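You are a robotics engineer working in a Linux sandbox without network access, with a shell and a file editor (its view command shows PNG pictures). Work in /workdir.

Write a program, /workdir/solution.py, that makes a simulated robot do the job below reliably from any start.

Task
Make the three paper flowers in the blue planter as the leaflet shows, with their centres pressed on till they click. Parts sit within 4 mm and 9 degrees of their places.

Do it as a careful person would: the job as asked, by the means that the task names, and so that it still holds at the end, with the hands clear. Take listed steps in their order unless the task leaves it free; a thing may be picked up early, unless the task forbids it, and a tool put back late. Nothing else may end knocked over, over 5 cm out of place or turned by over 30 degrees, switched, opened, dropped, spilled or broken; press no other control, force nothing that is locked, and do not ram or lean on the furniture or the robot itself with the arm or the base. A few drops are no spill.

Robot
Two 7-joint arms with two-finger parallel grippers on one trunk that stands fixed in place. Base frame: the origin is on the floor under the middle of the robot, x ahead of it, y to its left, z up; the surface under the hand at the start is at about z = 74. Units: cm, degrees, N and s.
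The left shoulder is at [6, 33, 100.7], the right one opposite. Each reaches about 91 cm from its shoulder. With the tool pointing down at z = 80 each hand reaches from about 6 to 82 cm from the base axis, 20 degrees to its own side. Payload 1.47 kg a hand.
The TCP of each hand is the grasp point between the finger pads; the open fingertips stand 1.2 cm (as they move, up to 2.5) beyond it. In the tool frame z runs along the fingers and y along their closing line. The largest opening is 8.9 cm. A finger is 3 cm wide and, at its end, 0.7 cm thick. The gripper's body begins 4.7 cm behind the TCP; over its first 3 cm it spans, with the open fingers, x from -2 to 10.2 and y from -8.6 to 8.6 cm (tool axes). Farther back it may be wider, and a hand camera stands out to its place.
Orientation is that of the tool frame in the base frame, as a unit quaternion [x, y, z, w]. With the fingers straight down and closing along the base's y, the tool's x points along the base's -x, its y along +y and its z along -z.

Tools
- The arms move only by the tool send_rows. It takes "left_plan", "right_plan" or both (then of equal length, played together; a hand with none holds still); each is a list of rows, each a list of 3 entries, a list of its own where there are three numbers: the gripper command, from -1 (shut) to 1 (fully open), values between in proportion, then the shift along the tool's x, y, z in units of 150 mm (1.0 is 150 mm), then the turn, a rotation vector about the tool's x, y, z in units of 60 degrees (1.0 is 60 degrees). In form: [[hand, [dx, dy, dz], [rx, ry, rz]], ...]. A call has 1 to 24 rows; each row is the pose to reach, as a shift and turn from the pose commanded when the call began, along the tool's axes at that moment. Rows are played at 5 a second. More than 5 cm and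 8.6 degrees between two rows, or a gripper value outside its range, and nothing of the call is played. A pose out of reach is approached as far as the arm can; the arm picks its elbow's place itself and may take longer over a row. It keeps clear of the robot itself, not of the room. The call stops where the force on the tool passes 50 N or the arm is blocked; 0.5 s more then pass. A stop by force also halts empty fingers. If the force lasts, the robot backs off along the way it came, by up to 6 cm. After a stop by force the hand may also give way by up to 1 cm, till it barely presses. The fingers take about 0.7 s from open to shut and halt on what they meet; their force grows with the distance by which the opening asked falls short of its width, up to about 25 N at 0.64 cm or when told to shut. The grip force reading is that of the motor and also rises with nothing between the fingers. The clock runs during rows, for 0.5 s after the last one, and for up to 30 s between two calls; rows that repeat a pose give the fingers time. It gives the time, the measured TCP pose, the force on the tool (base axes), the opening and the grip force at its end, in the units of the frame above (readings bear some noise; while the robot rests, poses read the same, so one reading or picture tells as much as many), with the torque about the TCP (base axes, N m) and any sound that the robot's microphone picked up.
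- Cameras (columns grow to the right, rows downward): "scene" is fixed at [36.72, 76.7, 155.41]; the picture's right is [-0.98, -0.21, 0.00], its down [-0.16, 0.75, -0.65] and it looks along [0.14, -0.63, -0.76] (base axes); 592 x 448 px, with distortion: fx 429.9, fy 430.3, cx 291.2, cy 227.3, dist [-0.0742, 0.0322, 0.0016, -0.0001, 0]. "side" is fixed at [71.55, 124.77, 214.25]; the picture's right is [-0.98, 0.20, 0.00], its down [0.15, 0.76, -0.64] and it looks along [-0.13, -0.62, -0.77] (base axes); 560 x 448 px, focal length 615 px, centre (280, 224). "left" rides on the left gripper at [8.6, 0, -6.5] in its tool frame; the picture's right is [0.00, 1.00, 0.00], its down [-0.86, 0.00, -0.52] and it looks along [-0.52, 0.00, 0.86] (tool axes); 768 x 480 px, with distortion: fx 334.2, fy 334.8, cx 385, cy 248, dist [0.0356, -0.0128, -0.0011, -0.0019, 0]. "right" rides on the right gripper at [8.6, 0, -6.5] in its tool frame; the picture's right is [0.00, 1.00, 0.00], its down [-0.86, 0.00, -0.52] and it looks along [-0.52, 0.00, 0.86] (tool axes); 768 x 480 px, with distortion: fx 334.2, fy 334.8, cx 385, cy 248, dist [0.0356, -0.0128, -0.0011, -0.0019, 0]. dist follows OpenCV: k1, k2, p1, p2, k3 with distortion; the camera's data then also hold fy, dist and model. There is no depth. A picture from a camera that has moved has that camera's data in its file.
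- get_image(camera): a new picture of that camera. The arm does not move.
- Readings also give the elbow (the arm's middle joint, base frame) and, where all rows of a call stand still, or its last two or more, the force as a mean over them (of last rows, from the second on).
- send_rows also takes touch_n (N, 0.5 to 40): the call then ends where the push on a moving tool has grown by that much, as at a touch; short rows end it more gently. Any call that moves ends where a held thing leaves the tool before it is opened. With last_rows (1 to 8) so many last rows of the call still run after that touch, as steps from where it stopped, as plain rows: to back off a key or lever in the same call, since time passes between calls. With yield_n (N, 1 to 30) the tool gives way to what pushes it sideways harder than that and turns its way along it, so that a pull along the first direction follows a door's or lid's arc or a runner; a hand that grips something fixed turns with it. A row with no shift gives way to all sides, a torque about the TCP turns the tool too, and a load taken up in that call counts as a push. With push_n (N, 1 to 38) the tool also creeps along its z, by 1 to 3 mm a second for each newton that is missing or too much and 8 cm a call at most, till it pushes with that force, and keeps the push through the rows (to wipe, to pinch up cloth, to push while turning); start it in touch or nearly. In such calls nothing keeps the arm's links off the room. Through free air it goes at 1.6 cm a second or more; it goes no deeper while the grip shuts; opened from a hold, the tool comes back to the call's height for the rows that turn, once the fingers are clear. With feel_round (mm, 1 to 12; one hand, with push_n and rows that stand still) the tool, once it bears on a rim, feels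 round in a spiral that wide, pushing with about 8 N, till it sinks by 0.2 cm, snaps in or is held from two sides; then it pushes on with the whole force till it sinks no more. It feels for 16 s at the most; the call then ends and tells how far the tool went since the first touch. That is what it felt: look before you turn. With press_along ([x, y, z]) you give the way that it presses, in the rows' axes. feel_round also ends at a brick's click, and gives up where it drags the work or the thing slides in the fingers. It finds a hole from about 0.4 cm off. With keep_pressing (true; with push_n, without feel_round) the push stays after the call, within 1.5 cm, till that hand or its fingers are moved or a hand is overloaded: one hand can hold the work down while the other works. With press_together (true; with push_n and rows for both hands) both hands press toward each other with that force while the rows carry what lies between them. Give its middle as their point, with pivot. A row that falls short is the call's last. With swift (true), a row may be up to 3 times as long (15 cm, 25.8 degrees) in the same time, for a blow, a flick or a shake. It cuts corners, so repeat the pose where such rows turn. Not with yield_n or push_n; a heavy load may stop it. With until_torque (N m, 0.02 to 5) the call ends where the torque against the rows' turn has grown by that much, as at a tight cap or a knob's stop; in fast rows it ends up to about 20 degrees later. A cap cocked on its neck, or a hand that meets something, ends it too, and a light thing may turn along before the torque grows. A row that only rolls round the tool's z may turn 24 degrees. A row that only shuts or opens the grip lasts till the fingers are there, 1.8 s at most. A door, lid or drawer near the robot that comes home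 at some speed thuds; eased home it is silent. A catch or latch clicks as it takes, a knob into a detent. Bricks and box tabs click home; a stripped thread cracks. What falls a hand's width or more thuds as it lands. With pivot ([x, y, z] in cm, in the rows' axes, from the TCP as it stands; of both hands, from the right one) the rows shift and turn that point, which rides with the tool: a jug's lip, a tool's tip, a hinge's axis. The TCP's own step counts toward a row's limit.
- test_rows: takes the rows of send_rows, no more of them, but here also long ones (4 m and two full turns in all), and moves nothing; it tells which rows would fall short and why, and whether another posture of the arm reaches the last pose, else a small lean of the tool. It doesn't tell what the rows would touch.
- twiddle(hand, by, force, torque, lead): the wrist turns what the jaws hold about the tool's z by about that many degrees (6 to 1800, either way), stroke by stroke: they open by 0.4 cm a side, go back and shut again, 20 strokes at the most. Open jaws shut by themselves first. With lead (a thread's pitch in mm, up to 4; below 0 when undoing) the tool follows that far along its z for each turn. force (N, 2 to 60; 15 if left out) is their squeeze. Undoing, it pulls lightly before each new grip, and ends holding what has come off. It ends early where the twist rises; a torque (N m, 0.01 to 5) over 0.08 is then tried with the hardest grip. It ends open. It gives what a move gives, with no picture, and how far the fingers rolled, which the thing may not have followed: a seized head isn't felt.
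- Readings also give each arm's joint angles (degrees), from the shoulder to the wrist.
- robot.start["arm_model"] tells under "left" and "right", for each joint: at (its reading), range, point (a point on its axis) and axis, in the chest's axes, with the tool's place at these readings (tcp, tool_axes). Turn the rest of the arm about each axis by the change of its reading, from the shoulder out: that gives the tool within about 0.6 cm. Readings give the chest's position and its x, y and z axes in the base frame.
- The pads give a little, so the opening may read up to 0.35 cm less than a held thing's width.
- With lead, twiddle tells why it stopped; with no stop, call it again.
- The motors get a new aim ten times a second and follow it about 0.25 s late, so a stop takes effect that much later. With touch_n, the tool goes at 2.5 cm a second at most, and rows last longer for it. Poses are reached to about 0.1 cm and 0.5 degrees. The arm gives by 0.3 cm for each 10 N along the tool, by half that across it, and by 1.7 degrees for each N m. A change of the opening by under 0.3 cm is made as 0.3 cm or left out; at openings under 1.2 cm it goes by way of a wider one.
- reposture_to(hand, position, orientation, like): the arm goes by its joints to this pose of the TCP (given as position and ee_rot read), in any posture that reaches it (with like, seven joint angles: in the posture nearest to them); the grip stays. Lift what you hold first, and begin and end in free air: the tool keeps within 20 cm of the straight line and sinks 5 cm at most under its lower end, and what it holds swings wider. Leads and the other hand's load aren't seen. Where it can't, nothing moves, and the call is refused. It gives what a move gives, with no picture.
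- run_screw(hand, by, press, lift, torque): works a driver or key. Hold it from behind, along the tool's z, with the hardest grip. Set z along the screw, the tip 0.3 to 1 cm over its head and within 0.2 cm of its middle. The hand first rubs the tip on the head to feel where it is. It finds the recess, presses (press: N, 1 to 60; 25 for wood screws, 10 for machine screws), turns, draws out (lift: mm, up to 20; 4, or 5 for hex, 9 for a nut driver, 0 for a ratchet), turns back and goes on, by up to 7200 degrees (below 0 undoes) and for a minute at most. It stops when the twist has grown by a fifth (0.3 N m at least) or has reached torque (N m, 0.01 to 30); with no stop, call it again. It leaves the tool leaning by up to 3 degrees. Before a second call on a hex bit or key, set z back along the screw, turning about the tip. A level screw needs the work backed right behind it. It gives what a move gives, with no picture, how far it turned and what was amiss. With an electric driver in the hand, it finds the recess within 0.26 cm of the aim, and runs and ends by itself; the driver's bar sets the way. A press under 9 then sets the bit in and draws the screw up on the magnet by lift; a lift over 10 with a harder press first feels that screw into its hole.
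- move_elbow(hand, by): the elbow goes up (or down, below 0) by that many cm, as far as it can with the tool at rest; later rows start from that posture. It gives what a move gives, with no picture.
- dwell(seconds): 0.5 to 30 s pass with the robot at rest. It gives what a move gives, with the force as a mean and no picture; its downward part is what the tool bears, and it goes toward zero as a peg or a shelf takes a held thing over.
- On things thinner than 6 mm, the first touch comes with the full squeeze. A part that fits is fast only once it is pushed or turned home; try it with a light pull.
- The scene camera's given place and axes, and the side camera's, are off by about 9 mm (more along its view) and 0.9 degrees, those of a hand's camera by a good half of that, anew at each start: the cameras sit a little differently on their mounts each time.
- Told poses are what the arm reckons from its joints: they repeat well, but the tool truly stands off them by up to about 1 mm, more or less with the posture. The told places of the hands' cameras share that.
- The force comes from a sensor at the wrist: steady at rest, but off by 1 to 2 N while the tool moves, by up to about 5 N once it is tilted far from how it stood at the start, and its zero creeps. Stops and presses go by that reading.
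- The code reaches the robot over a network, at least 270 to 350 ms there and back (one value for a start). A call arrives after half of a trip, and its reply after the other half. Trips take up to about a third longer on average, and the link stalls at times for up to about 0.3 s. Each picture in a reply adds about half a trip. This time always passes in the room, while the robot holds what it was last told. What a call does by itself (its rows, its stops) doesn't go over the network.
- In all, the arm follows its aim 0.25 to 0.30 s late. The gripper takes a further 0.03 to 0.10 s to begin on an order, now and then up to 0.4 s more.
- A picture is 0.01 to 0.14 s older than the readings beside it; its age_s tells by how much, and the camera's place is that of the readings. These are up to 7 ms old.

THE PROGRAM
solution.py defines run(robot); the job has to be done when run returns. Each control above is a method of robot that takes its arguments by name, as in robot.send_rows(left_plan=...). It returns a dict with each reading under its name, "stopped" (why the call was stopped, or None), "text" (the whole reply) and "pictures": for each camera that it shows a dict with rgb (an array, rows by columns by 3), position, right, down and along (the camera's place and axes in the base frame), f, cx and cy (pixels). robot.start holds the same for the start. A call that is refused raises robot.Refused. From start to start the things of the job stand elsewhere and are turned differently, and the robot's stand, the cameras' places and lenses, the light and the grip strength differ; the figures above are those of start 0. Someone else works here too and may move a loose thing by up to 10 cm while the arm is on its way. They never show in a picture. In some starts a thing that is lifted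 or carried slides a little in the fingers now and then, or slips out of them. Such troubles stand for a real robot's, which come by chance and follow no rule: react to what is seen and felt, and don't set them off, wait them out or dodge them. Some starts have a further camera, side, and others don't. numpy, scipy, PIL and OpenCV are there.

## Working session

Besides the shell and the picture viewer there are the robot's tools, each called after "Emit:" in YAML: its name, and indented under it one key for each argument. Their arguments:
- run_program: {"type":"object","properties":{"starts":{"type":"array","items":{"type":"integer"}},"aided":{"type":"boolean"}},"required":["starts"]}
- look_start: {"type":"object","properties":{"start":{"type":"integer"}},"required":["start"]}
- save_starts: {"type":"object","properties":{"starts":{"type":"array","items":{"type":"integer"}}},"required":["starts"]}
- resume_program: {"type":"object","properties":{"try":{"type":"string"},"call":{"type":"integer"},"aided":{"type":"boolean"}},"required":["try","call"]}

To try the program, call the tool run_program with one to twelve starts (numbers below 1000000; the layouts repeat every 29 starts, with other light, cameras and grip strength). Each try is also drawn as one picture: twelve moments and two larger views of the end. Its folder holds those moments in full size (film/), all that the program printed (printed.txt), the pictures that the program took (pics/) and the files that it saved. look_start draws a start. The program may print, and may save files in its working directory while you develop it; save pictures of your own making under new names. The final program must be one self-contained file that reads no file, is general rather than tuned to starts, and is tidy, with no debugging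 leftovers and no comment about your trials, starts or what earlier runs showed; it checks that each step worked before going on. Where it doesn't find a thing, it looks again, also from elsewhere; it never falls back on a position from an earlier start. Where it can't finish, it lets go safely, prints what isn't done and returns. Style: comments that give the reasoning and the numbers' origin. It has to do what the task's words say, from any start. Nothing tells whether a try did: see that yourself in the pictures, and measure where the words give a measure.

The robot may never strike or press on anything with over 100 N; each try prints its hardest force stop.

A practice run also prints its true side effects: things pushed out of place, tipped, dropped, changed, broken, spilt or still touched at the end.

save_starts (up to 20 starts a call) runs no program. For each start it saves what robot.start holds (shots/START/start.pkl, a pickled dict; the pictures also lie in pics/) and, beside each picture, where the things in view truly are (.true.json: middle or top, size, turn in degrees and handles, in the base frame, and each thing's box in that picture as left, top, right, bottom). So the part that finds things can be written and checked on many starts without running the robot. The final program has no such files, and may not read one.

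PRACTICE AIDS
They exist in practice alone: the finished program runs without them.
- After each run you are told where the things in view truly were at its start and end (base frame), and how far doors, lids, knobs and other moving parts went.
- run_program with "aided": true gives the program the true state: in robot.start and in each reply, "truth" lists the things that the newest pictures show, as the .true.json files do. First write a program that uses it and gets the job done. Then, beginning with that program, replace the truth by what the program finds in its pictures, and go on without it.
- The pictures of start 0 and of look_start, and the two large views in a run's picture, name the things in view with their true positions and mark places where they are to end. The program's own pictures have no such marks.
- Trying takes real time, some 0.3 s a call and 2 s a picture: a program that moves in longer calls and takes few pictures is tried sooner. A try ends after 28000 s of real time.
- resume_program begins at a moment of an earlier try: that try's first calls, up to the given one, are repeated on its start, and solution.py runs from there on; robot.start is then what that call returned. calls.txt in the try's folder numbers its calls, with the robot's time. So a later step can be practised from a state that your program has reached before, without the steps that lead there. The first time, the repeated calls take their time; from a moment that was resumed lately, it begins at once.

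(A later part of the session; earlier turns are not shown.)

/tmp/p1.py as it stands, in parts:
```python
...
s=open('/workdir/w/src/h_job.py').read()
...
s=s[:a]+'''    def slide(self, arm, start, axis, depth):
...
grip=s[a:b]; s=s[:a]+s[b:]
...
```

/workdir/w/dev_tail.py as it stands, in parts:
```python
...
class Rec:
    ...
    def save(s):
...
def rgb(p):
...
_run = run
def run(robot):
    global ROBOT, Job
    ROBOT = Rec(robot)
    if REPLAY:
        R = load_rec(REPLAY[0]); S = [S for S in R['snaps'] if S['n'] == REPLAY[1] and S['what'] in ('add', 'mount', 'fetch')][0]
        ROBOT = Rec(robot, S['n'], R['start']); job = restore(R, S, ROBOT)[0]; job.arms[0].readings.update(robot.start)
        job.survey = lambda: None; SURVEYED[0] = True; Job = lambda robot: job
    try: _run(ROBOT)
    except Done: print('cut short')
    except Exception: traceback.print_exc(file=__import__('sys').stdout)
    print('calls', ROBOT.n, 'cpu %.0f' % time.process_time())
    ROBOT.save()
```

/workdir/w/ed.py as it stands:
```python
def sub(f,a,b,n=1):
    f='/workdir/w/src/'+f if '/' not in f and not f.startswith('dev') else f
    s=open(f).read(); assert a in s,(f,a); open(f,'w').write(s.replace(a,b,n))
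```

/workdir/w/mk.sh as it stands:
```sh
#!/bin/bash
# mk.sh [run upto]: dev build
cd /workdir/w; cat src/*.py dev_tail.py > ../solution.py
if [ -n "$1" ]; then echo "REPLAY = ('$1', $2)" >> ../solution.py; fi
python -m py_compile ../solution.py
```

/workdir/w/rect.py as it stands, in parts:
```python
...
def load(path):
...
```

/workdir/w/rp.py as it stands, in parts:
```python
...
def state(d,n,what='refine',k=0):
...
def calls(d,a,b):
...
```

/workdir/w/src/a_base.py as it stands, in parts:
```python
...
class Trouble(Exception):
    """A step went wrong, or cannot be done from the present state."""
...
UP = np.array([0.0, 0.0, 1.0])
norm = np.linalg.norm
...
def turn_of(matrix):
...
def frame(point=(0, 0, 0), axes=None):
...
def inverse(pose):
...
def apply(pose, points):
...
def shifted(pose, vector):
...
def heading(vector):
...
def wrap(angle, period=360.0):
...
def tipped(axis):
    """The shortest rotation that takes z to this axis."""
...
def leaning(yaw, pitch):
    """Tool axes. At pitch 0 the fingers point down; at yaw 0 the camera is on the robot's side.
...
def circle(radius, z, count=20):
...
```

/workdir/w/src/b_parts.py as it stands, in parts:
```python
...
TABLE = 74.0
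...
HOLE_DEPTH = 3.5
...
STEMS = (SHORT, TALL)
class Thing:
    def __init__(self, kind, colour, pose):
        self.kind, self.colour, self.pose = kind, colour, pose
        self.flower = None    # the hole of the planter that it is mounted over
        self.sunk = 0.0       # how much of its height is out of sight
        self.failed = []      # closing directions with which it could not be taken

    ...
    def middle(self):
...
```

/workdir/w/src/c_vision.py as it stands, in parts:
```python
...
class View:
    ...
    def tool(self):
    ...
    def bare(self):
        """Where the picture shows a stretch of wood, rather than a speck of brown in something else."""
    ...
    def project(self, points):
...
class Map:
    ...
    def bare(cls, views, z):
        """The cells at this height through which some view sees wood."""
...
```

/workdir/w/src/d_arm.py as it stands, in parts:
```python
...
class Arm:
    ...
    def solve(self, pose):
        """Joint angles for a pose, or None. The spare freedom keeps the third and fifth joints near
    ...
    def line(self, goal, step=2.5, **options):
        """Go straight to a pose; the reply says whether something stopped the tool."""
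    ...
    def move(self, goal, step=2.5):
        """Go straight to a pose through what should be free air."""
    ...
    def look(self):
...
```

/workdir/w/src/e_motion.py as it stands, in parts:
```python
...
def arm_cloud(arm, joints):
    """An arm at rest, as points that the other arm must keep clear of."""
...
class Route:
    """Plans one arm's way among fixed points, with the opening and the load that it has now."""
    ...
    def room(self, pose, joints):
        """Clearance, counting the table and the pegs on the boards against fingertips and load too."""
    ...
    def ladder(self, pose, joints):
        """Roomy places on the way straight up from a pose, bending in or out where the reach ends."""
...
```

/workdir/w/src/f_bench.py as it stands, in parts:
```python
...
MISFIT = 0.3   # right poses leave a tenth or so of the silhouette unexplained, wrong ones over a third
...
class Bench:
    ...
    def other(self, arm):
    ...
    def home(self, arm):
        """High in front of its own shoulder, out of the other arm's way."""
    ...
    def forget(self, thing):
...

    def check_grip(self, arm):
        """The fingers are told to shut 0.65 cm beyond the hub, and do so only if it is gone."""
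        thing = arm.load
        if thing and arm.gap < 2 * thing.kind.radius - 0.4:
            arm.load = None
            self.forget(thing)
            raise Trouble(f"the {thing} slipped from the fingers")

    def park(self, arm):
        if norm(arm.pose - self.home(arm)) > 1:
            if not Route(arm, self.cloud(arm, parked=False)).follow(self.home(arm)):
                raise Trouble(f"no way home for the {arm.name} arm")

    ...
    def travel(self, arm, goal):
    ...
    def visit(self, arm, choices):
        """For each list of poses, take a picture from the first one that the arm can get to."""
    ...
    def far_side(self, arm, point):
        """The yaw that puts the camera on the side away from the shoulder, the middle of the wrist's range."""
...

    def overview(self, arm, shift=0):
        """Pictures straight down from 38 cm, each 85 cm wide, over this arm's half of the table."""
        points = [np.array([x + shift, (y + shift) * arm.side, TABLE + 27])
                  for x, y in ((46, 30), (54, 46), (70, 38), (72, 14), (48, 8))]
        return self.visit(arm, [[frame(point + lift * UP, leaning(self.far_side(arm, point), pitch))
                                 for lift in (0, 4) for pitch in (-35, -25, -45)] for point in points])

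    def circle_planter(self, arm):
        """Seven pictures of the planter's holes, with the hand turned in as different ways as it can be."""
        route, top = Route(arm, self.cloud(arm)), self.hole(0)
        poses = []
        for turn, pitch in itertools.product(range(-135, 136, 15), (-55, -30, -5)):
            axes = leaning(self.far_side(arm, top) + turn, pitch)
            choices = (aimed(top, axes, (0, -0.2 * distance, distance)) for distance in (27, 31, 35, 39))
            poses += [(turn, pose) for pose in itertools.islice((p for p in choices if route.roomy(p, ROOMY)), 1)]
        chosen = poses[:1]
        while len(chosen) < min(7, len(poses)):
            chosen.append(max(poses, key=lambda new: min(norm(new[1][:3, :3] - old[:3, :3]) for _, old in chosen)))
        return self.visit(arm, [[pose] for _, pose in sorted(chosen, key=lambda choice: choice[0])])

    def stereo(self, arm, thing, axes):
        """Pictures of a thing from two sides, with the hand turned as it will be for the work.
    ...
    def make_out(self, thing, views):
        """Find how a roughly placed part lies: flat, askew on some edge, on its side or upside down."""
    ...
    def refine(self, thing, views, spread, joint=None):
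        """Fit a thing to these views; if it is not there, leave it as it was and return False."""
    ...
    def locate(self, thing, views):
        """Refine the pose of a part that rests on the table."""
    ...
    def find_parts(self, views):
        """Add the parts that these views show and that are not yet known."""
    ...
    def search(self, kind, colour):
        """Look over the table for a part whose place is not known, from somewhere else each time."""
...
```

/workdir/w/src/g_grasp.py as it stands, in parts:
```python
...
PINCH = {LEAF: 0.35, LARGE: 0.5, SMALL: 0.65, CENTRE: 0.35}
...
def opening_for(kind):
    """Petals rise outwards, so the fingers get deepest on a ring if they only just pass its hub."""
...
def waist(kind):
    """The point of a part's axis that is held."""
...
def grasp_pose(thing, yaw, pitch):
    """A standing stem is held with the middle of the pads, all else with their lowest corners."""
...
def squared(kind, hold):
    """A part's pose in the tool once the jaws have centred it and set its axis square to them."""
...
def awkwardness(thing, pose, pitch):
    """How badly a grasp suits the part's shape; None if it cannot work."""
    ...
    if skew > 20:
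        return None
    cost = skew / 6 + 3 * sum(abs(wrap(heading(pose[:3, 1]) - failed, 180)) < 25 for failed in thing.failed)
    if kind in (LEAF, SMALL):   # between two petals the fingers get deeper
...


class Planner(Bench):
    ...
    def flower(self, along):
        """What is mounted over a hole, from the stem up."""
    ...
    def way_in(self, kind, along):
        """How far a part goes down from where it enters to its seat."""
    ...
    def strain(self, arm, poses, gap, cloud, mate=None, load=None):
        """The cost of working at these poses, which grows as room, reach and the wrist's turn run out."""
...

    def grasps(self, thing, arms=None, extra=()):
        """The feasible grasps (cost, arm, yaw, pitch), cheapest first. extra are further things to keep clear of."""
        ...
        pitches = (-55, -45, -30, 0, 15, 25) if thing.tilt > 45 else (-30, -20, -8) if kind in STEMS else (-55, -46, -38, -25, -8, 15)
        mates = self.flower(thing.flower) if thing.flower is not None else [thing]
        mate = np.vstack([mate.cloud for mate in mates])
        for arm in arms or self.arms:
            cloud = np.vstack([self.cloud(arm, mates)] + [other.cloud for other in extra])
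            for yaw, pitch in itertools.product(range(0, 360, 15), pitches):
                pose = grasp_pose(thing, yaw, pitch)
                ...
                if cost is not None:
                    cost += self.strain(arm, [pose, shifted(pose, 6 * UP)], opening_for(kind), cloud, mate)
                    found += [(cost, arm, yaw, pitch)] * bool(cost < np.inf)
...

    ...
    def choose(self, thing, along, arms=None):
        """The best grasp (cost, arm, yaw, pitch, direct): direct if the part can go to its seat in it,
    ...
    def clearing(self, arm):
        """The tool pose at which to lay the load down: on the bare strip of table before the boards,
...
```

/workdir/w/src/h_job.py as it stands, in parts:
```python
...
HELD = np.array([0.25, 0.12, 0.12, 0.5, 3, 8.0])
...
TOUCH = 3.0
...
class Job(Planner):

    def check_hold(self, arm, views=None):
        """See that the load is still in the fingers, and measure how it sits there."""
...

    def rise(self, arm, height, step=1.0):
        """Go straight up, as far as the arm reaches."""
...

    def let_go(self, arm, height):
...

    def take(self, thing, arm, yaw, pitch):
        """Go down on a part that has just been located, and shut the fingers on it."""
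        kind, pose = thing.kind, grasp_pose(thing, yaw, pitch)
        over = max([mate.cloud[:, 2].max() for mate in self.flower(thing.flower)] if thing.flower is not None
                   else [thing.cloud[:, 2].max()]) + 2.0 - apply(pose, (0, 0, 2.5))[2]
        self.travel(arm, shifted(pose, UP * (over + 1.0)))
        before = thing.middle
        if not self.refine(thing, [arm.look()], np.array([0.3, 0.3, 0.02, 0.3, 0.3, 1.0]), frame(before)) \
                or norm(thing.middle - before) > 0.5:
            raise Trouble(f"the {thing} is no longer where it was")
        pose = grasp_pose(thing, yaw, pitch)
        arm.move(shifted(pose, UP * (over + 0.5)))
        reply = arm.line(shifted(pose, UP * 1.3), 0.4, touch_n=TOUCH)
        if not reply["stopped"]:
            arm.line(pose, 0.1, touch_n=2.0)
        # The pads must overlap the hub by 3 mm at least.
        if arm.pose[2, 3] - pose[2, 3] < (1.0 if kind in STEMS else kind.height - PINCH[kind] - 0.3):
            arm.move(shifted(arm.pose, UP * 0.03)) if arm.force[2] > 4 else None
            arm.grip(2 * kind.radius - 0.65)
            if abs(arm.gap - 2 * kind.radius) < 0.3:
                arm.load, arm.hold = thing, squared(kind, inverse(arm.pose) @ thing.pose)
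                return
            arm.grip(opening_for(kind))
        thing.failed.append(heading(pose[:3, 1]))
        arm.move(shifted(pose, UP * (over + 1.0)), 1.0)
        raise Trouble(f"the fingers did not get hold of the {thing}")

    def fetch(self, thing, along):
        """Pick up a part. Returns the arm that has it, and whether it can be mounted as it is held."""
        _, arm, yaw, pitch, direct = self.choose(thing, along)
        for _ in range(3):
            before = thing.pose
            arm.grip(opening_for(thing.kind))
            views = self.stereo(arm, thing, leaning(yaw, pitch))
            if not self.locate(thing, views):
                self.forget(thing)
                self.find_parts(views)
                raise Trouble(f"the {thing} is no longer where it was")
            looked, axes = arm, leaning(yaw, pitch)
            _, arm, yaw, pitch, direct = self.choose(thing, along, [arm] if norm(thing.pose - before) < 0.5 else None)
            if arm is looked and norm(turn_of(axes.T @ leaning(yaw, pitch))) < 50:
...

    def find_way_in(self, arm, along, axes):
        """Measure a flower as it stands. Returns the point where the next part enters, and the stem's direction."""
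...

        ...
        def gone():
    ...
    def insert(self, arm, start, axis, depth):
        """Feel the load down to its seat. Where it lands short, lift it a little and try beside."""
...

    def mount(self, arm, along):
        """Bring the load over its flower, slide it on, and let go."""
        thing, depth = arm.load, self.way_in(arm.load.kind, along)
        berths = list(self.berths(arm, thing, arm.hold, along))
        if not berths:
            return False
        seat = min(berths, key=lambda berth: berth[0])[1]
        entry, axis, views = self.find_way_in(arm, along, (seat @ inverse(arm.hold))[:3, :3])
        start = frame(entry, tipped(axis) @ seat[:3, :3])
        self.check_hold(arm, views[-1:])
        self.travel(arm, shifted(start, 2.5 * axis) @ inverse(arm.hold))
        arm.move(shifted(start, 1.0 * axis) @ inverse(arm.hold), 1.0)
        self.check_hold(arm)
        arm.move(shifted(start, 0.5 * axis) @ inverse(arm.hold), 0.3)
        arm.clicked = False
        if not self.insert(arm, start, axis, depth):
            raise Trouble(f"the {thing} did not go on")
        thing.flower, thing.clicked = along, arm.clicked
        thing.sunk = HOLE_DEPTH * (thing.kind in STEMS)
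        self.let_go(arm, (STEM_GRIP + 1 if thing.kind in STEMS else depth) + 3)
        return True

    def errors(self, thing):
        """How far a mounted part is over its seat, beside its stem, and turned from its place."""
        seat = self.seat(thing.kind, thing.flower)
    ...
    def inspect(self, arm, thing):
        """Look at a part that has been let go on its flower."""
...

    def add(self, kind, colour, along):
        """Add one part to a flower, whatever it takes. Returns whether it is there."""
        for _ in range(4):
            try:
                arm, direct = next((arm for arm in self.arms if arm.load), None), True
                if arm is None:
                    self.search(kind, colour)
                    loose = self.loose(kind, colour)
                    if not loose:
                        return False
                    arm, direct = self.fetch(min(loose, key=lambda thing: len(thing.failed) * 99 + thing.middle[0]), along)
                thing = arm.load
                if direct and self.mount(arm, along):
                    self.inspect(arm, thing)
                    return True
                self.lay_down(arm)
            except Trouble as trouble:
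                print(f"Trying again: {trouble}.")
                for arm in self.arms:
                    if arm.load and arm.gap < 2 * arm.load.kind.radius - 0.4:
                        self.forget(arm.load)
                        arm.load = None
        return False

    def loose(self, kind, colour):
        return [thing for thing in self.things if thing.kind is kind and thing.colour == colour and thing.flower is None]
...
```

```bash
cd /workdir/w; cat > /tmp/p2.py <<'EOF'
exec(open('/workdir/w/ed.py').read())
def cut(f,a,b,new):
    f='/workdir/w/src/'+f; s=open(f).read(); i=s.index(a); j=s.index(b,i+1); open(f,'w').write(s[:i]+new+s[j:])
cut('f_bench.py','    def check_grip(self','    def park(self','''    def check_grip(self, arm):
        """The fingers are told to shut, and do so only if the load is gone."""
        thing = arm.load
        if thing and arm.gap < 0.25:
            arm.load = None
            self.forget(thing)
            raise Trouble(f"the {thing} slipped from the fingers")

''')
cut('h_job.py','    def check_hold(self','    def rise(self','''    def check_hold(self, arm, view=None):
        """See that the load is still in the fingers, and measure how it sits there."""
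        self.check_grip(arm)
        thing, view = arm.load, view or arm.look()
        believed, jaws = view.tool @ arm.hold, view.tool[:3, 1]
        across = np.cross(jaws, believed[:3, 2]) / norm(np.cross(jaws, believed[:3, 2]))
        axes = np.column_stack([across, np.cross(believed[:3, 2], across), believed[:3, 2]])
        joint = frame(apply(believed, waist(thing.kind)), axes)
        # A stem can slide a long way through the fingers, down to its tip.
        slides = [(0, HELD), (0, 4 * HELD)] + [(slid, 3 * HELD) for slid in (1, 2, 3, 4, 5) if thing.kind in STEMS]
        fits = []
        for slid, spread in slides:
            thing.pose = believed @ frame(-UP * slid)
            if self.refine(thing, [view], spread, joint):
                fits.append((thing.misfit, thing.pose))
                if thing.misfit < MISFIT / 3:
                    break
        if not fits:
            thing.pose = arm.pose @ arm.hold
            raise Trouble(f"the {thing} is not seen in the fingers")
        best = min(misfit for misfit, _ in fits)
        arm.hold = inverse(view.tool) @ next(pose for misfit, pose in fits if misfit < best + 0.03)
        thing.pose = arm.pose @ arm.hold

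''')
cut('h_job.py','    def take(self','    def find_way_in(self','''    def take(self, thing, arm, yaw, pitch):
        """Go down on a part that has just been located, and shut the fingers on it."""
        kind, pose = thing.kind, grasp_pose(thing, yaw, pitch)
        over = self.headroom(thing, pose)
        self.travel(arm, shifted(pose, UP * over))
        before = thing.middle
        if not self.refine(thing, [arm.look()], np.array([0.3, 0.3, 0.02, 0.3, 0.3, 1.0]), frame(before)) \\
                or norm(thing.middle - before) > 0.5:
            raise Trouble(f"the {thing} is no longer where it was")
        pose = grasp_pose(thing, yaw, pitch)
        arm.move(shifted(pose, UP * (over - 0.5)))
        if not arm.line(shifted(pose, UP * 1.3), 0.4, touch_n=TOUCH)["stopped"]:
            arm.line(pose, 0.1, touch_n=2.0)
        # The pads must overlap the hub by 3 mm at least.
        if arm.pose[2, 3] - pose[2, 3] < (1.0 if kind in STEMS else kind.height - PINCH[kind] - 0.3):
            arm.grip(0)
            if abs(arm.gap - 2 * kind.radius) < 0.3:
                arm.load, arm.hold = thing, squared(kind, inverse(arm.pose) @ thing.pose)
                return
            arm.grip(opening_for(kind))
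        arm.move(shifted(pose, UP * over), 1.0)
        raise Trouble(f"the fingers did not get hold of the {thing}")

    def fetch(self, thing, along):
        """Pick up a part. Returns the arm that has it, and whether it can be mounted as it is held."""
        _, arm, yaw, pitch, direct = self.choose(thing, along)
        try:
            for _ in range(3):
                before, looked, axes = thing.pose, arm, leaning(yaw, pitch)
                arm.grip(opening_for(thing.kind))
                views = self.stereo(arm, thing, axes)
                if not self.locate(thing, views):
                    self.forget(thing)
                    self.find_parts(views)
                    raise Trouble(f"the {thing} is no longer where it was")
                _, arm, yaw, pitch, direct = self.choose(thing, along, [arm] if norm(thing.pose - before) < 0.5 else None)
                if arm is looked and norm(turn_of(axes.T @ leaning(yaw, pitch))) < 50:
                    break
            self.take(thing, arm, yaw, pitch)
        except Trouble:
            thing.failed.append(leaning(yaw, pitch))
            raise
        sunk, thing.sunk, thing.failed = thing.sunk, 0.0, []
        self.rise(arm, sunk + 3.0, 0.6)
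        self.check_hold(arm)
        return arm, direct

    def lay_down(self, arm):
        """Put the load on the table by touch, as it may hang lower than it is thought to."""
        thing, pose = arm.load, self.clearing(arm)
        self.travel(arm, shifted(pose, 5 * UP))
        if not arm.line(shifted(pose, 1.2 * UP), 0.3, touch_n=TOUCH)["stopped"]:
            arm.line(shifted(pose, -0.3 * UP), 0.1, touch_n=2.0)
        self.let_go(arm, 7)
        views = self.stereo(arm, thing, pose[:3, :3])
        if not self.make_out(thing, views):
            self.forget(thing)
            self.find_parts(views)

''')
cut('h_job.py','    def mount(self','    def errors(self','''    def mount(self, arm, along):
        """Bring the load over its flower, slide it on, and let go. False if it cannot be done in this hold."""
        thing, depth = arm.load, self.way_in(arm.load.kind, along)
        for _ in range(3):
            berths = list(self.berths(arm, thing, arm.hold, along))
            if not berths:
                return False
            seat = min(berths, key=lambda berth: berth[0])[1]
            entry, axis, views = self.find_way_in(arm, along, (seat @ inverse(arm.hold))[:3, :3])
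            start = frame(entry, tipped(axis) @ seat[:3, :3])
            self.check_hold(arm, views[-1])
            self.travel(arm, shifted(start, 2.5 * axis) @ inverse(arm.hold))
            self.check_hold(arm)
            arm.move(shifted(start, 0.8 * axis) @ inverse(arm.hold), 0.5)
            self.check_hold(arm)
            arm.clicked = False
            if self.insert(arm, start, axis, depth):
                thing.flower, thing.clicked = along, arm.clicked
                thing.sunk = HOLE_DEPTH * (thing.kind in STEMS)
                self.let_go(arm, self.headroom(thing, arm.pose))
                return True
        return False

''')
cut('h_job.py','    def add(self','    def loose(self','''    def add(self, kind, colour, along):
        """Add one part to a flower, whatever it takes. Returns whether it is there."""
        for _ in range(8):
            try:
                self.unload()
                self.search(kind, colour)
                loose = self.loose(kind, colour)
                if not loose:
                    return False
                thing = min(loose, key=lambda thing: len(thing.failed) * 15 + thing.middle[0])
                arm, direct = self.fetch(thing, along)
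                if direct and self.mount(arm, along):
                    self.inspect(arm, thing)
                    return True
            except Trouble as trouble:
                print(f"Trying again: {trouble}.")
        return False

    def unload(self):
        for arm in self.arms:
            if arm.load:
                self.lay_down(arm)

''')
sub('g_grasp.py',"3 * sum(abs(wrap(heading(pose[:3, 1]) - failed, 180)) < 25 for failed in thing.failed)","3 * sum(abs(pose[:3, 1] @ failed[:, 1]) > 0.9 for failed in thing.failed)")
sub('b_parts.py',"# closing directions with which it could not be taken","# the tool axes with which it could not be taken\n        self.misfit = 1.0     # how badly its last fit agreed with the pictures\n        self.clicked = False")
sub('g_grasp.py','''    def grasps(self, thing''','''    def mates(self, thing):
        """The points of a part, and of the flower that it is on."""
        return np.vstack([mate.cloud for mate in (self.flower(thing.flower) if thing.flower is not None else [thing])])

    def headroom(self, thing, pose):
        """How far the tool must rise from a grasp for its fingertips to pass 3 cm over the part or its flower."""
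        return self.mates(thing)[:, 2].max() + 3.0 - apply(pose, (0, 0, 2.5))[2]

    def grasps(self, thing''')
sub('g_grasp.py','''        mates = self.flower(thing.flower) if thing.flower is not None else [thing]
        mate = np.vstack([mate.cloud for mate in mates])
        for arm in arms or self.arms:
            cloud = np.vstack([self.cloud(arm, mates)] + [other.cloud for other in extra])
''','''        mate = self.mates(thing)
        for arm in arms or self.arms:
            cloud = self.cloud(arm, self.flower(thing.flower) if thing.flower is not None else [thing])
            cloud = np.vstack([cloud] + [other.cloud for other in extra])
''')
sub('g_grasp.py','''                    cost += self.strain(arm, [pose, shifted(pose, 6 * UP)], opening_for(kind), cloud, mate)''',
'''                    over = shifted(pose, UP * (self.headroom(thing, pose) + 2))
                    cost += self.strain(arm, [pose, over], opening_for(kind), cloud, mate)''')
EOF
python /tmp/p2.py; cat >> ed.py <<'EOF'
def cut(f,a,b,new):
    f='/workdir/w/src/'+f; s=open(f).read(); i=s.index(a); j=s.index(b,i+1); open(f,'w').write(s[:i]+new+s[j:])
EOF
./mk.sh
```

```text
(no output)
```

Emit:
run_program:
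  starts: [2]
  aided: true

```text
start 2: the program ran to its end; ended at 120 s after 64 calls; force stops 0; side effects: none; picture: runs/023_start2/film.png
truly, at the start (base frame, cm): flower planter middle [55.8, 11.6, 76.3], turned -86.0 degrees; short stem middle [54.9, 33.5, 81.6], turned 90.0 degrees; leaf pair middle [62.8, -25.5, 75.5], turned -54.0 degrees; large petal ring middle [42.7, 34.2, 74.7], turned 140.0 degrees; small petal ring middle [70.4, -10.3, 75.4], turned 161.0 degrees; tall stem middle [76.1, 33.5, 83.6], turned 90.0 degrees; leaf pair middle [68.1, -35.4, 74.7], turned -121.0 degrees; large petal ring middle [76.1, 44.5, 75.5], turned 90.0 degrees; small petal ring middle [57.0, -10.2, 75.4], turned -129.0 degrees; short stem middle [65.5, 33.5, 81.6], turned 90.0 degrees; leaf pair middle [77.9, -28.0, 75.2], turned -77.0 degrees; large petal ring middle [52.5, 46.8, 75.6], turned 137.0 degrees; small petal ring middle [78.9, -14.4, 75.4], turned -129.0 degrees; flower centre middle [62.5, -2.0, 75.2], turned 35.0 degrees; flower centre middle [63.6, 10.7, 74.8], turned -32.0 degrees; flower centre middle [70.6, 25.1, 74.8], turned -130.0 degrees
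truly, at the end (base frame, cm): flower planter middle [55.8, 11.6, 76.3], turned -86.0 degrees; short stem middle [54.9, 33.5, 81.6], turned 90.0 degrees; leaf pair middle [62.8, -25.5, 75.5], turned -54.0 degrees; large petal ring middle [42.7, 34.2, 74.7], turned 140.0 degrees; small petal ring middle [70.4, -10.3, 75.4], turned 161.0 degrees; tall stem middle [76.1, 33.5, 83.6], turned 90.0 degrees; leaf pair middle [68.1, -35.4, 74.7], turned -121.0 degrees; large petal ring middle [76.1, 44.5, 75.5], turned 90.0 degrees; small petal ring middle [57.0, -10.2, 75.4], turned -129.0 degrees; short stem middle [65.5, 33.5, 81.6], turned 90.0 degrees; leaf pair middle [77.9, -28.0, 75.2], turned -77.0 degrees; large petal ring middle [52.5, 46.8, 75.6], turned 137.0 degrees; small petal ring middle [78.9, -14.4, 75.4], turned -129.0 degrees; flower centre middle [62.5, -2.0, 75.2], turned 35.0 degrees; flower centre middle [63.6, 10.7, 74.8], turned -32.0 degrees; flower centre middle [70.6, 25.1, 74.8], turned -130.0 degrees
0 | err [ 0.   -0.02  0.05] yaw -0 tilt 0
     green tall stem   [76.15 33.49 74.81] y3 t0 mf 0.01 | err [ 0.06 -0.03  0.01] yaw 0 tilt 0
     green short stem  [54.9  33.38 74.89] y-0 t0 mf 0.01 | err [ 0.03 -0.09  0.09] yaw 0 tilt 0
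     green short stem  [65.56 33.45 74.83] y0 t0 mf 0.01 | err [ 0.04 -0.05  0.03] yaw 0 tilt 0
     green leaf pair   [ 62.81 -25.52  74.72] y126 t0 mf 0.05 | err [ 0.   -0.03 -0.08] yaw -0 tilt 0
     green leaf pair   [ 68.19 -35.49  73.88] y59 t3 mf 0.04 | err [ 0.05 -0.08 -0.12] yaw -0 tilt 0
     green leaf pair   [ 77.91 -27.78  74.46] y103 t20 mf 0.04 | err [ 0.01 -0.02 -0.08] yaw -0 tilt 20
     pink large ring   [42.77 34.06 74.06] y5 t0 mf 0.05 | err [ 0.07 -0.14  0.11] yaw -0 tilt 0
     pink large ring   [52.61 46.7  74.77] y2 t2 mf 0.05 | err [ 0.1  -0.08 -0.08] yaw 0 tilt 2
     purple large ring [76.2  44.49 74.75] y-0 t1 mf 0.04 | err [ 0.09 -0.01 -0.  ] yaw -0 tilt 0
     white small ring  [ 70.41 -10.32  74.87] y41 t1 mf 0.05 | err [ 0.01 -0.02  0.12] yaw -0 tilt 0
     white small ring  [ 78.93 -14.42  74.81] y51 t1 mf 0.07 | err [ 0.04 -0.02  0.06] yaw 0 tilt 0
     orange small ring [ 56.99 -10.21  74.83] y51 t1 mf 0.14 | err [-0.   -0.02  0.08] yaw 0 tilt 0
     yellow centre     [62.52 -2.17 74.36] y-3 t0 mf 0.06 | err [ 0.01 -0.17 -0.04] yaw 0 tilt 28
     yellow centre     [70.69 25.05 74.02] y-12 t0 mf 0.08 | err [ 0.09 -0.05  0.02] yaw 0 tilt 0
     yellow centre     [63.66 10.65 73.83] y-10 t0 mf 0.01 | err [ 0.06 -0.05 -0.17] yaw 0 tilt 0
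 room 5043 clock 91.6
[56] choose: green short stem [55. 33.] cost 3.9 left (210, -30, True)
Trying again: no way home for the right arm.
[57] choose: green short stem [66. 33.] cost 3.9 left (150, -30, True)
Trying again: no way home for the right arm.
[58] choose: green short stem [55. 33.] cost 4.0 left (150, -30, True)
Trying again: no way home for the right arm.
[59] choose: green short stem [66. 33.] cost 3.9 left (210, -30, True)
Trying again: no way home for the right arm.
[60] choose: green short stem [55. 33.] cost 4.3 left (240, -30, True)
Trying again: no way home for the right arm.
[61] choose: green short stem [66. 33.] cost 4.3 left (120, -30, True)
Trying again: no way home for the right arm.
[62] choose: green short stem [55. 33.] cost 4.4 left (120, -30, True)
Trying again: no way home for the right arm.
[63] choose: green short stem [66. 33.] cost 4.3 left (240, -30, True)
Trying again: no way home for the right arm.
cut short
calls 64 cpu 23
```

```bash
cd /workdir/w; cat > /tmp/q.py <<'EOF'
exec(open('/workdir/w/rp.py').read())
calls('023_start2',53,56)
job,t,v,m=state('023_start2',56,'fetch')
arm=job.arms[0]; cl=job.cloud(arm,parked=False); r=Route(arm,cl)
print(arm.pose, arm.joints, r.room(arm.pose,arm.joints))
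parts={'room':job.room,'other':arm_cloud(job.arms[1],job.arms[1].joints),'things':np.vstack([t.cloud for t in job.things])}
for k,c in parts.items(): print(k,Route(arm,c).room(arm.pose,arm.joints), Route(arm,c).room(job.home(arm),arm.solve(job.home(arm))))
print([(p[:3,3],j) for p,j in r.ladder(arm.pose,arm.joints)])
print(len(r.ladder(job.home(arm),arm.solve(job.home(arm)))))
EOF
python /tmp/q.py
```

```text
53 get_image 066_right.png
54 reposture_to right 0 {'like': [22.8, 38.8, 1.3, 61.5, 29.4, 82.8, -98.1]} [60.28, 3.57, 99.73] J [25, 39, -2, 62, 32, 83, -99] F [0.0, 0.1, 0.4] gap 8.88  
55 get_image 069_right.png
56 get_image 070_right.png
[[-0.4   0.89 -0.23 60.21]
 [ 0.77  0.46  0.45  3.56]
 [ 0.5   0.01 -0.87 99.69]
 [ 0.    0.    0.    1.  ]] [ 24.8  38.9  -2.1  61.6  31.6  83.1 -99.2] 11.748798766754167
room 11.748798766754167 1.3824000000003167
other 23.090463207156883 25.99067701405559
things 23.090463207156883 25.99067701405559
[(array([60.21,  3.56, 99.69]), array([ 24.8,  38.9,  -2.1,  61.6,  31.6,  83.1, -99.2])), (array([ 60.21,   3.56, 102.69]), array([ 22.59,  38.94,   1.27,  56.91,  29.29,  86.47, -96.22])), (array([ 60.21,   3.56, 105.69]), array([ 22.35,  40.74,   1.29,  49.25,  29.2 ,  91.7 , -93.57])), (array([ 58.96,   2.72, 108.69]), array([ 21.95,  37.71,   1.21,  49.36,  29.37,  94.46, -92.5 ])), (array([ 57.72,   1.88, 111.69]), array([ 21.5 ,  35.41,   1.15,  48.17,  29.62,  97.74, -91.17])), (array([ 55.23,   0.2 , 114.69]), array([ 20.84,  28.33,   0.96,  54.28,  29.9 ,  98.94, -91.32])), (array([ 53.99,  -0.64, 117.69]), array([ 20.24,  27.43,   0.97,  50.62,  30.36, 103.19, -89.49])), (array([ 51.5 ,  -2.31, 120.69]), array([ 19.36,  22.23,   0.81,  53.23,  30.87, 105.89, -88.95])), (array([ 49.02,  -3.99, 123.69]), array([ 18.33,  18.12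,   0.64,  53.87,  31.59, 109.45, -88.02])), (array([ 46.53,  -5.67, 126.69]), array([ 17.1 ,  15.06,   0.47,  52.66,  32.65, 113.78, -86.71]))]
0
```

```bash
cd /workdir/w; cat >> rp.py <<'EOF'
def room_pic(job,f):
    im=np.full((400,800,3),255,np.uint8); P=lambda p:(int(400-p[1]*5),int(400-(p[0]-25)*5))
    for p in job.room[np.argsort(job.room[:,2])]:
        h=min(1,(p[2]-74)/30); cv2.circle(im,P(p),4,(int(255*(1-h)),180-int(180*h),int(255*h)),-1)
    for t in job.things:
        for p in t.cloud: cv2.circle(im,P(p),1,(0,120,0),-1)
    cv2.imwrite(f,im); return im
EOF
cat > /tmp/q.py <<'EOF'
exec(open('/workdir/w/rp.py').read())
job,t,v,m=state('023_start2',56,'fetch')
room_pic(job,'a.png')
EOF
python /tmp/q.py
```

```text
(no output)
```

View /workdir/w/a.png

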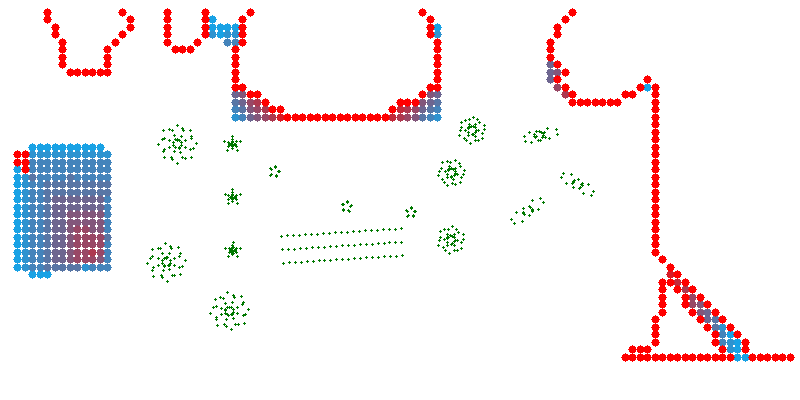

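```bash
cd /workdir/w; cat > /tmp/q.py <<'EOF'
exec(open('/workdir/w/rp.py').read())
job,t,v,m=state('023_start2',56,'map_room')
ims=[]
for view in v:
    px=view.project(np.array([[34,-47,74.5]]))[0]
    if 0<px[0]<768 and 0<px[1]<480:
        im=view.rgb[...,::-1].copy(); cv2.drawContours(im,cv2.findContours(view.bare.astype(np.uint8),cv2.RETR_LIST,cv2.CHAIN_APPROX_NONE)[0],-1,(0,255,0),2); cv2.circle(im,tuple(px.astype(int)),8,(0,0,255),2); ims.append(cv2.resize(im,None,fx=.55,fy=.55))
print(len(ims)); cv2.imwrite('a.png',np.hstack(ims[:3]))
EOF
python /tmp/q.py
```

```text
2
```

View /workdir/w/a.png

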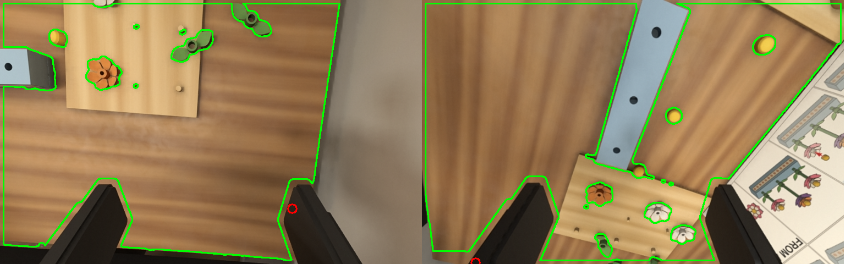

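```bash
cd /workdir/w; cat > /tmp/p.py <<'EOF'
exec(open('/workdir/w/ed.py').read())
cut('f_bench.py','    def overview(self','    def circle_planter','''    def overview(self, arm, shift=0):
        """Pictures straight down from 38 cm, each 85 cm wide, over this arm's half of the table.
        The last is from home: it shows the near edge, which the fingers hide in the others."""
        points = [np.array([x + shift, (y + shift) * arm.side, TABLE + 27])
                  for x, y in ((48, 8), (72, 14), (70, 38), (54, 46), (46, 30))]
        return self.visit(arm, [[frame(point + lift * UP, leaning(self.far_side(arm, point), pitch))
                                 for lift in (0, 4) for pitch in (-35, -25, -45)] for point in points] + [[self.home(arm)]])

''')
s=open('dev_tail.py').read()
s=s.replace('''    try: _run(ROBOT)
''','''    import sys, io; out = sys.stdout; sys.stdout = io.StringIO()
    try: _run(ROBOT)
''').replace('''    ROBOT.save()
''','''    ROBOT.save(); text = sys.stdout.getvalue(); sys.stdout = out; open('log.txt', 'w').write(text)
    print('\\n'.join(l[:110] for l in text.split('\\n') if l.startswith(('Trying', 'Giving', 'Not done', 'Done', 'cut', 'calls', 'Traceback')))[-600:])
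''')
open('dev_tail.py','w').write(s)
EOF
python /tmp/p.py; ./mk.sh
```

```text
(no output)
```

Emit:
run_program:
  starts: [2]
  aided: true

```text
start 2: the program ran to its end; ended at 1340 s after 788 calls; force stops 0; side effects: none; picture: runs/024_start2/film.png
truly, at the start (base frame, cm): flower planter middle [55.8, 11.6, 76.3], turned -86.0 degrees; short stem middle [54.9, 33.5, 81.6], turned 90.0 degrees; leaf pair middle [62.8, -25.5, 75.5], turned -54.0 degrees; large petal ring middle [42.7, 34.2, 74.7], turned 140.0 degrees; small petal ring middle [70.4, -10.3, 75.4], turned 161.0 degrees; tall stem middle [76.1, 33.5, 83.6], turned 90.0 degrees; leaf pair middle [68.1, -35.4, 74.7], turned -121.0 degrees; large petal ring middle [76.1, 44.5, 75.5], turned 90.0 degrees; small petal ring middle [57.0, -10.2, 75.4], turned -129.0 degrees; short stem middle [65.5, 33.5, 81.6], turned 90.0 degrees; leaf pair middle [77.9, -28.0, 75.2], turned -77.0 degrees; large petal ring middle [52.5, 46.8, 75.6], turned 137.0 degrees; small petal ring middle [78.9, -14.4, 75.4], turned -129.0 degrees; flower centre middle [62.5, -2.0, 75.2], turned 35.0 degrees; flower centre middle [63.6, 10.7, 74.8], turned -32.0 degrees; flower centre middle [70.6, 25.1, 74.8], turned -130.0 degrees
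truly, at the end (base frame, cm): flower planter middle [55.8, 11.6, 76.3], turned -86.0 degrees; short stem middle [56.3, 2.9, 82.0], turned 44.0 degrees; leaf pair middle [56.3, 2.9, 81.2], turned 130.0 degrees; large petal ring middle [56.3, 2.9, 86.4], turned 96.0 degrees; small petal ring middle [56.3, 2.9, 87.5], turned -144.0 degrees; tall stem middle [55.8, 11.6, 84.0], turned 63.0 degrees; leaf pair middle [55.2, 20.3, 81.2], turned -49.0 degrees; large petal ring middle [55.9, 11.6, 90.4], turned 40.0 degrees; small petal ring middle [49.7, 10.5, 74.6], turned 50.0 degrees; short stem middle [55.2, 20.4, 82.0], turned 26.0 degrees; leaf pair middle [55.8, 11.6, 81.2], turned -57.0 degrees; large petal ring middle [55.2, 20.3, 86.4], turned 94.0 degrees; small petal ring middle [55.2, 20.4, 87.5], turned -27.0 degrees; flower centre middle [62.5, -2.0, 75.2], turned 35.0 degrees; flower centre middle [63.6, 10.7, 74.8], turned -32.0 degrees; flower centre middle [70.6, 25.1, 74.8], turned -130.0 degrees
again: the orange small ring is not seen in the fingers.
Trying again: the purple large ring is not where it was.
Trying again: the purple large ring is not where it was.
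Trying again: the purple large ring is not where it was.
Trying again: the right arm was stopped: stopped (right hand): the held thing left the tool; the commanded pos
Trying again: the orange small ring slipped from the fingers.
Trying again: the right arm fell short: stopped in row 9 (right hand): the held thing left the tool; the comma
Trying again: the orange small ring slipped from the fingers.
cut short
calls 786 cpu 97
```

```bash
cd /workdir/w; cat > lg.sh <<'EOF'
#!/bin/bash
# lg.sh RUN FROM TO : log lines between call numbers
awk -v a=$2 -v b=$3 'match($0,/^ *\[([0-9]+)\]/){n=substr($0,index($0,"[")+1)+0} n>=a && n<=b && NF' /workdir/runs/$1*/log.txt | sed 's/green //; s/refine: //; s/  */ /g' | cut -c1-${4:-150}
EOF
chmod +x lg.sh; grep -E "slide|inspect|Trying|take|STOP" ../runs/024_start2/log.txt | sed 's/  */ /g' | cut -c1-110 | head -90
```

```text
[71] take: gap 1.08 above plan 0.03 F [-0.3 0.1 0.5]
[87] slide: gone 3.49/3.50 F [-0.3 -1.4 0.1]
[95] inspect: green short stem errors [0.05 0.05 0. ] clock 168.7 cpu 19
[117] take: gap 1.08 above plan 0.02 F [ 0. -0.3 0.1]
[134] slide: gone 3.48/3.50 F [-0.4 0.5 -0.1]
[142] inspect: green short stem errors [0.11 0.07 0. ] clock 249.9 cpu 24
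[155] take: gap 1.08 above plan 0.02 F [-0.5 -1. 0.3]
[172] slide: gone 3.55/3.50 F [-0.1 -0.4 0.5]
[178] inspect: green tall stem errors [0.15 0.07 0. ] clock 314.2 cpu 28
[190] take: gap 1.72 above plan 0.02 F [-0.1 0. 0.5]
[212] slide: gone 8.40/8.35 F [-0.1 -0.2 1.5]
[222] inspect: green leaf pair errors [-0.05 0.07 0.16] clock 393.3 cpu 32
[233] take: gap 1.88 above plan 0.08 F [0. 0.5 2.8]
[253] slide: gone 8.28/8.35 F [0. 0.4 1.6]
[259] inspect: green leaf pair errors [-0.04 0.14 2.09] clock 460.8 cpu 36
[271] take: gap 1.72 above plan -0.00 F [ 0.3 -0.1 1.5]
[297] take: gap 1.88 above plan -0.02 F [-0.1 -0.6 0.5]
[318] slide: gone 12.27/12.35 F [-0.3 0. 1.5]
[326] inspect: green leaf pair errors [-0. 0.07 0.87] clock 584.5 cpu 44
[339] take: gap 1.55 above plan 0.04 F [ 0.8 -0.5 0.8]
[356] slide: gone 3.04/3.10 F [ 0.7 -0.3 2. ]
[362] inspect: pink large ring errors [ 0. 0.09 -0.31] clock 646.9 cpu 48
[374] take: gap 1.6 above plan 0.08 F [ 0.5 -0.4 0.5]
[391] slide: gone 3.00/3.10 F [ 0.2 -0.5 1.6]
[397] inspect: pink large ring errors [-0.02 0.11 0.57] clock 704.0 cpu 54
[409] take: gap 1.6 above plan 0.04 F [ 0. -0.5 0.1]
[425] slide: gone 3.11/3.10 F [ 0.1 -0.7 1. ]
[431] inspect: purple large ring errors [ 0. 0.06 -0.6 ] clock 758.2 cpu 58
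[443] take: gap 1.48 above plan -0.05 F [ 1.1 -0.5 1.4]
[457] slide: gone 1.91/1.95 F [ 1.2 -0.6 2.8]
[463] inspect: white small ring errors [0.09 0.09 1.96] clock 808.8 cpu 62
[475] take: gap 1.6 above plan 0.05 F [ 1.1 -0.4 1.5]
[493] slide: gone 1.76/1.95 F [ 1.1 -0.7 2.5]
[500] inspect: white small ring errors [ 0.11 0.05 -0.92] clock 870.0 cpu 65
[514] take: gap 1.6 above plan 0.05 F [ 1.2 -0.6 1.4]
[529] slide: gone 0.95/1.95 F [ 0.8 -0.7 2.5]
[532] slide: gone 0.99/1.95 F [ 1. -0.8 1.8]
[535] slide: gone 1.01/1.95 F [ 0.8 -0.8 1.7]
[538] slide: gone 1.02/1.95 F [ 1. -0.9 2.1]
[541] slide: gone 1.05/1.95 F [ 1. -0.8 2.1]
[544] slide: gone 1.09/1.95 F [ 1.1 -0.6 2.1]
[547] slide: gone 1.07/1.95 F [ 1.1 -0.7 1.8]
[551] slide: gone 1.19/1.95 F [ 1. -0.9 2.4]
[555] slide: gone 1.18/1.95 F [ 1.1 -1. 2.1]
[559] slide: gone 1.18/1.95 F [ 1.2 -0.8 2.1]
[563] slide: gone 1.30/1.95 F [ 1.1 -0.6 2.1]
[567] slide: gone 1.25/1.95 F [ 0.8 -0.8 1.8]
[571] slide: gone 1.35/1.95 F [ 1. -0.8 1.6]
[575] slide: gone 1.37/1.95 F [ 0.8 -0.6 1.3]
[579] slide: gone 1.36/1.95 F [ 1.2 -0.8 1.8]
[595] slide: gone 0.87/1.95 F [ 1.1 -0.3 1.2]
[598] slide: gone 1.00/1.95 F [ 0.9 -0.3 1.4]
[601] slide: gone 1.20/1.95 F [ 0.7 -0.4 1.3]
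[604] slide: gone 1.49/1.95 F [ 1. -0.6 2. ]
[607] slide: gone 1.50/1.95 F [ 1.1 -0.3 3. ]
[610] slide: gone 1.56/1.95 F [ 1.2 -0.2 3.2]
[613] slide: gone 1.51/1.95 F [ 1.1 -0.2 2.6]
[616] slide: gone 1.53/1.95 F [ 1.1 -0.1 3.1]
[619] slide: gone 1.57/1.95 F [ 1.2 -0.3 3.5]
[622] slide: gone 1.53/1.95 F [ 1. -0.2 3.6]
[625] slide: gone 1.57/1.95 F [ 1.3 -0.1 3.3]
[628] slide: gone 1.50/1.95 F [ 1.1 -0.2 2.7]
[631] slide: gone 1.54/1.95 F [ 1. -0.1 2.5]
[634] slide: gone 1.52/1.95 F [ 1.1 -0.2 3.6]
[637] slide: gone 1.54/1.95 F [ 0.8 -0.2 3. ]
Trying again: the orange small ring is not seen in the fingers.
[667] take: gap 1.48 above plan -0.08 F [ 0.1 -0.2 0.1]
Trying again: the purple large ring is not where it was.
[701] take: gap 1.6 above plan -0.09 F [ 0. -0.1 0. ]
Trying again: the purple large ring is not where it was.
[735] take: gap 1.48 above plan -0.01 F [0.6 0. 1.4]
Trying again: the purple large ring is not where it was.
 [743] STOP reposture_to stopped (right hand): the held thing left the tool; the commanded pose is now the mea
Trying again: the right arm was stopped: stopped (right hand): the held thing left the tool; the commanded pos
Trying again: the orange small ring slipped from the fingers.
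[782] take: gap 1.48 above plan 0.04 F [ 0.4 -0.3 1.6]
 [785] STOP send_rows stopped in row 9 (right hand): the held thing left the tool; the commanded pose is now t
Trying again: the right arm fell short: stopped in row 9 (right hand): the held thing left the tool; the comma
Trying again: the orange small ring slipped from the fingers.
```

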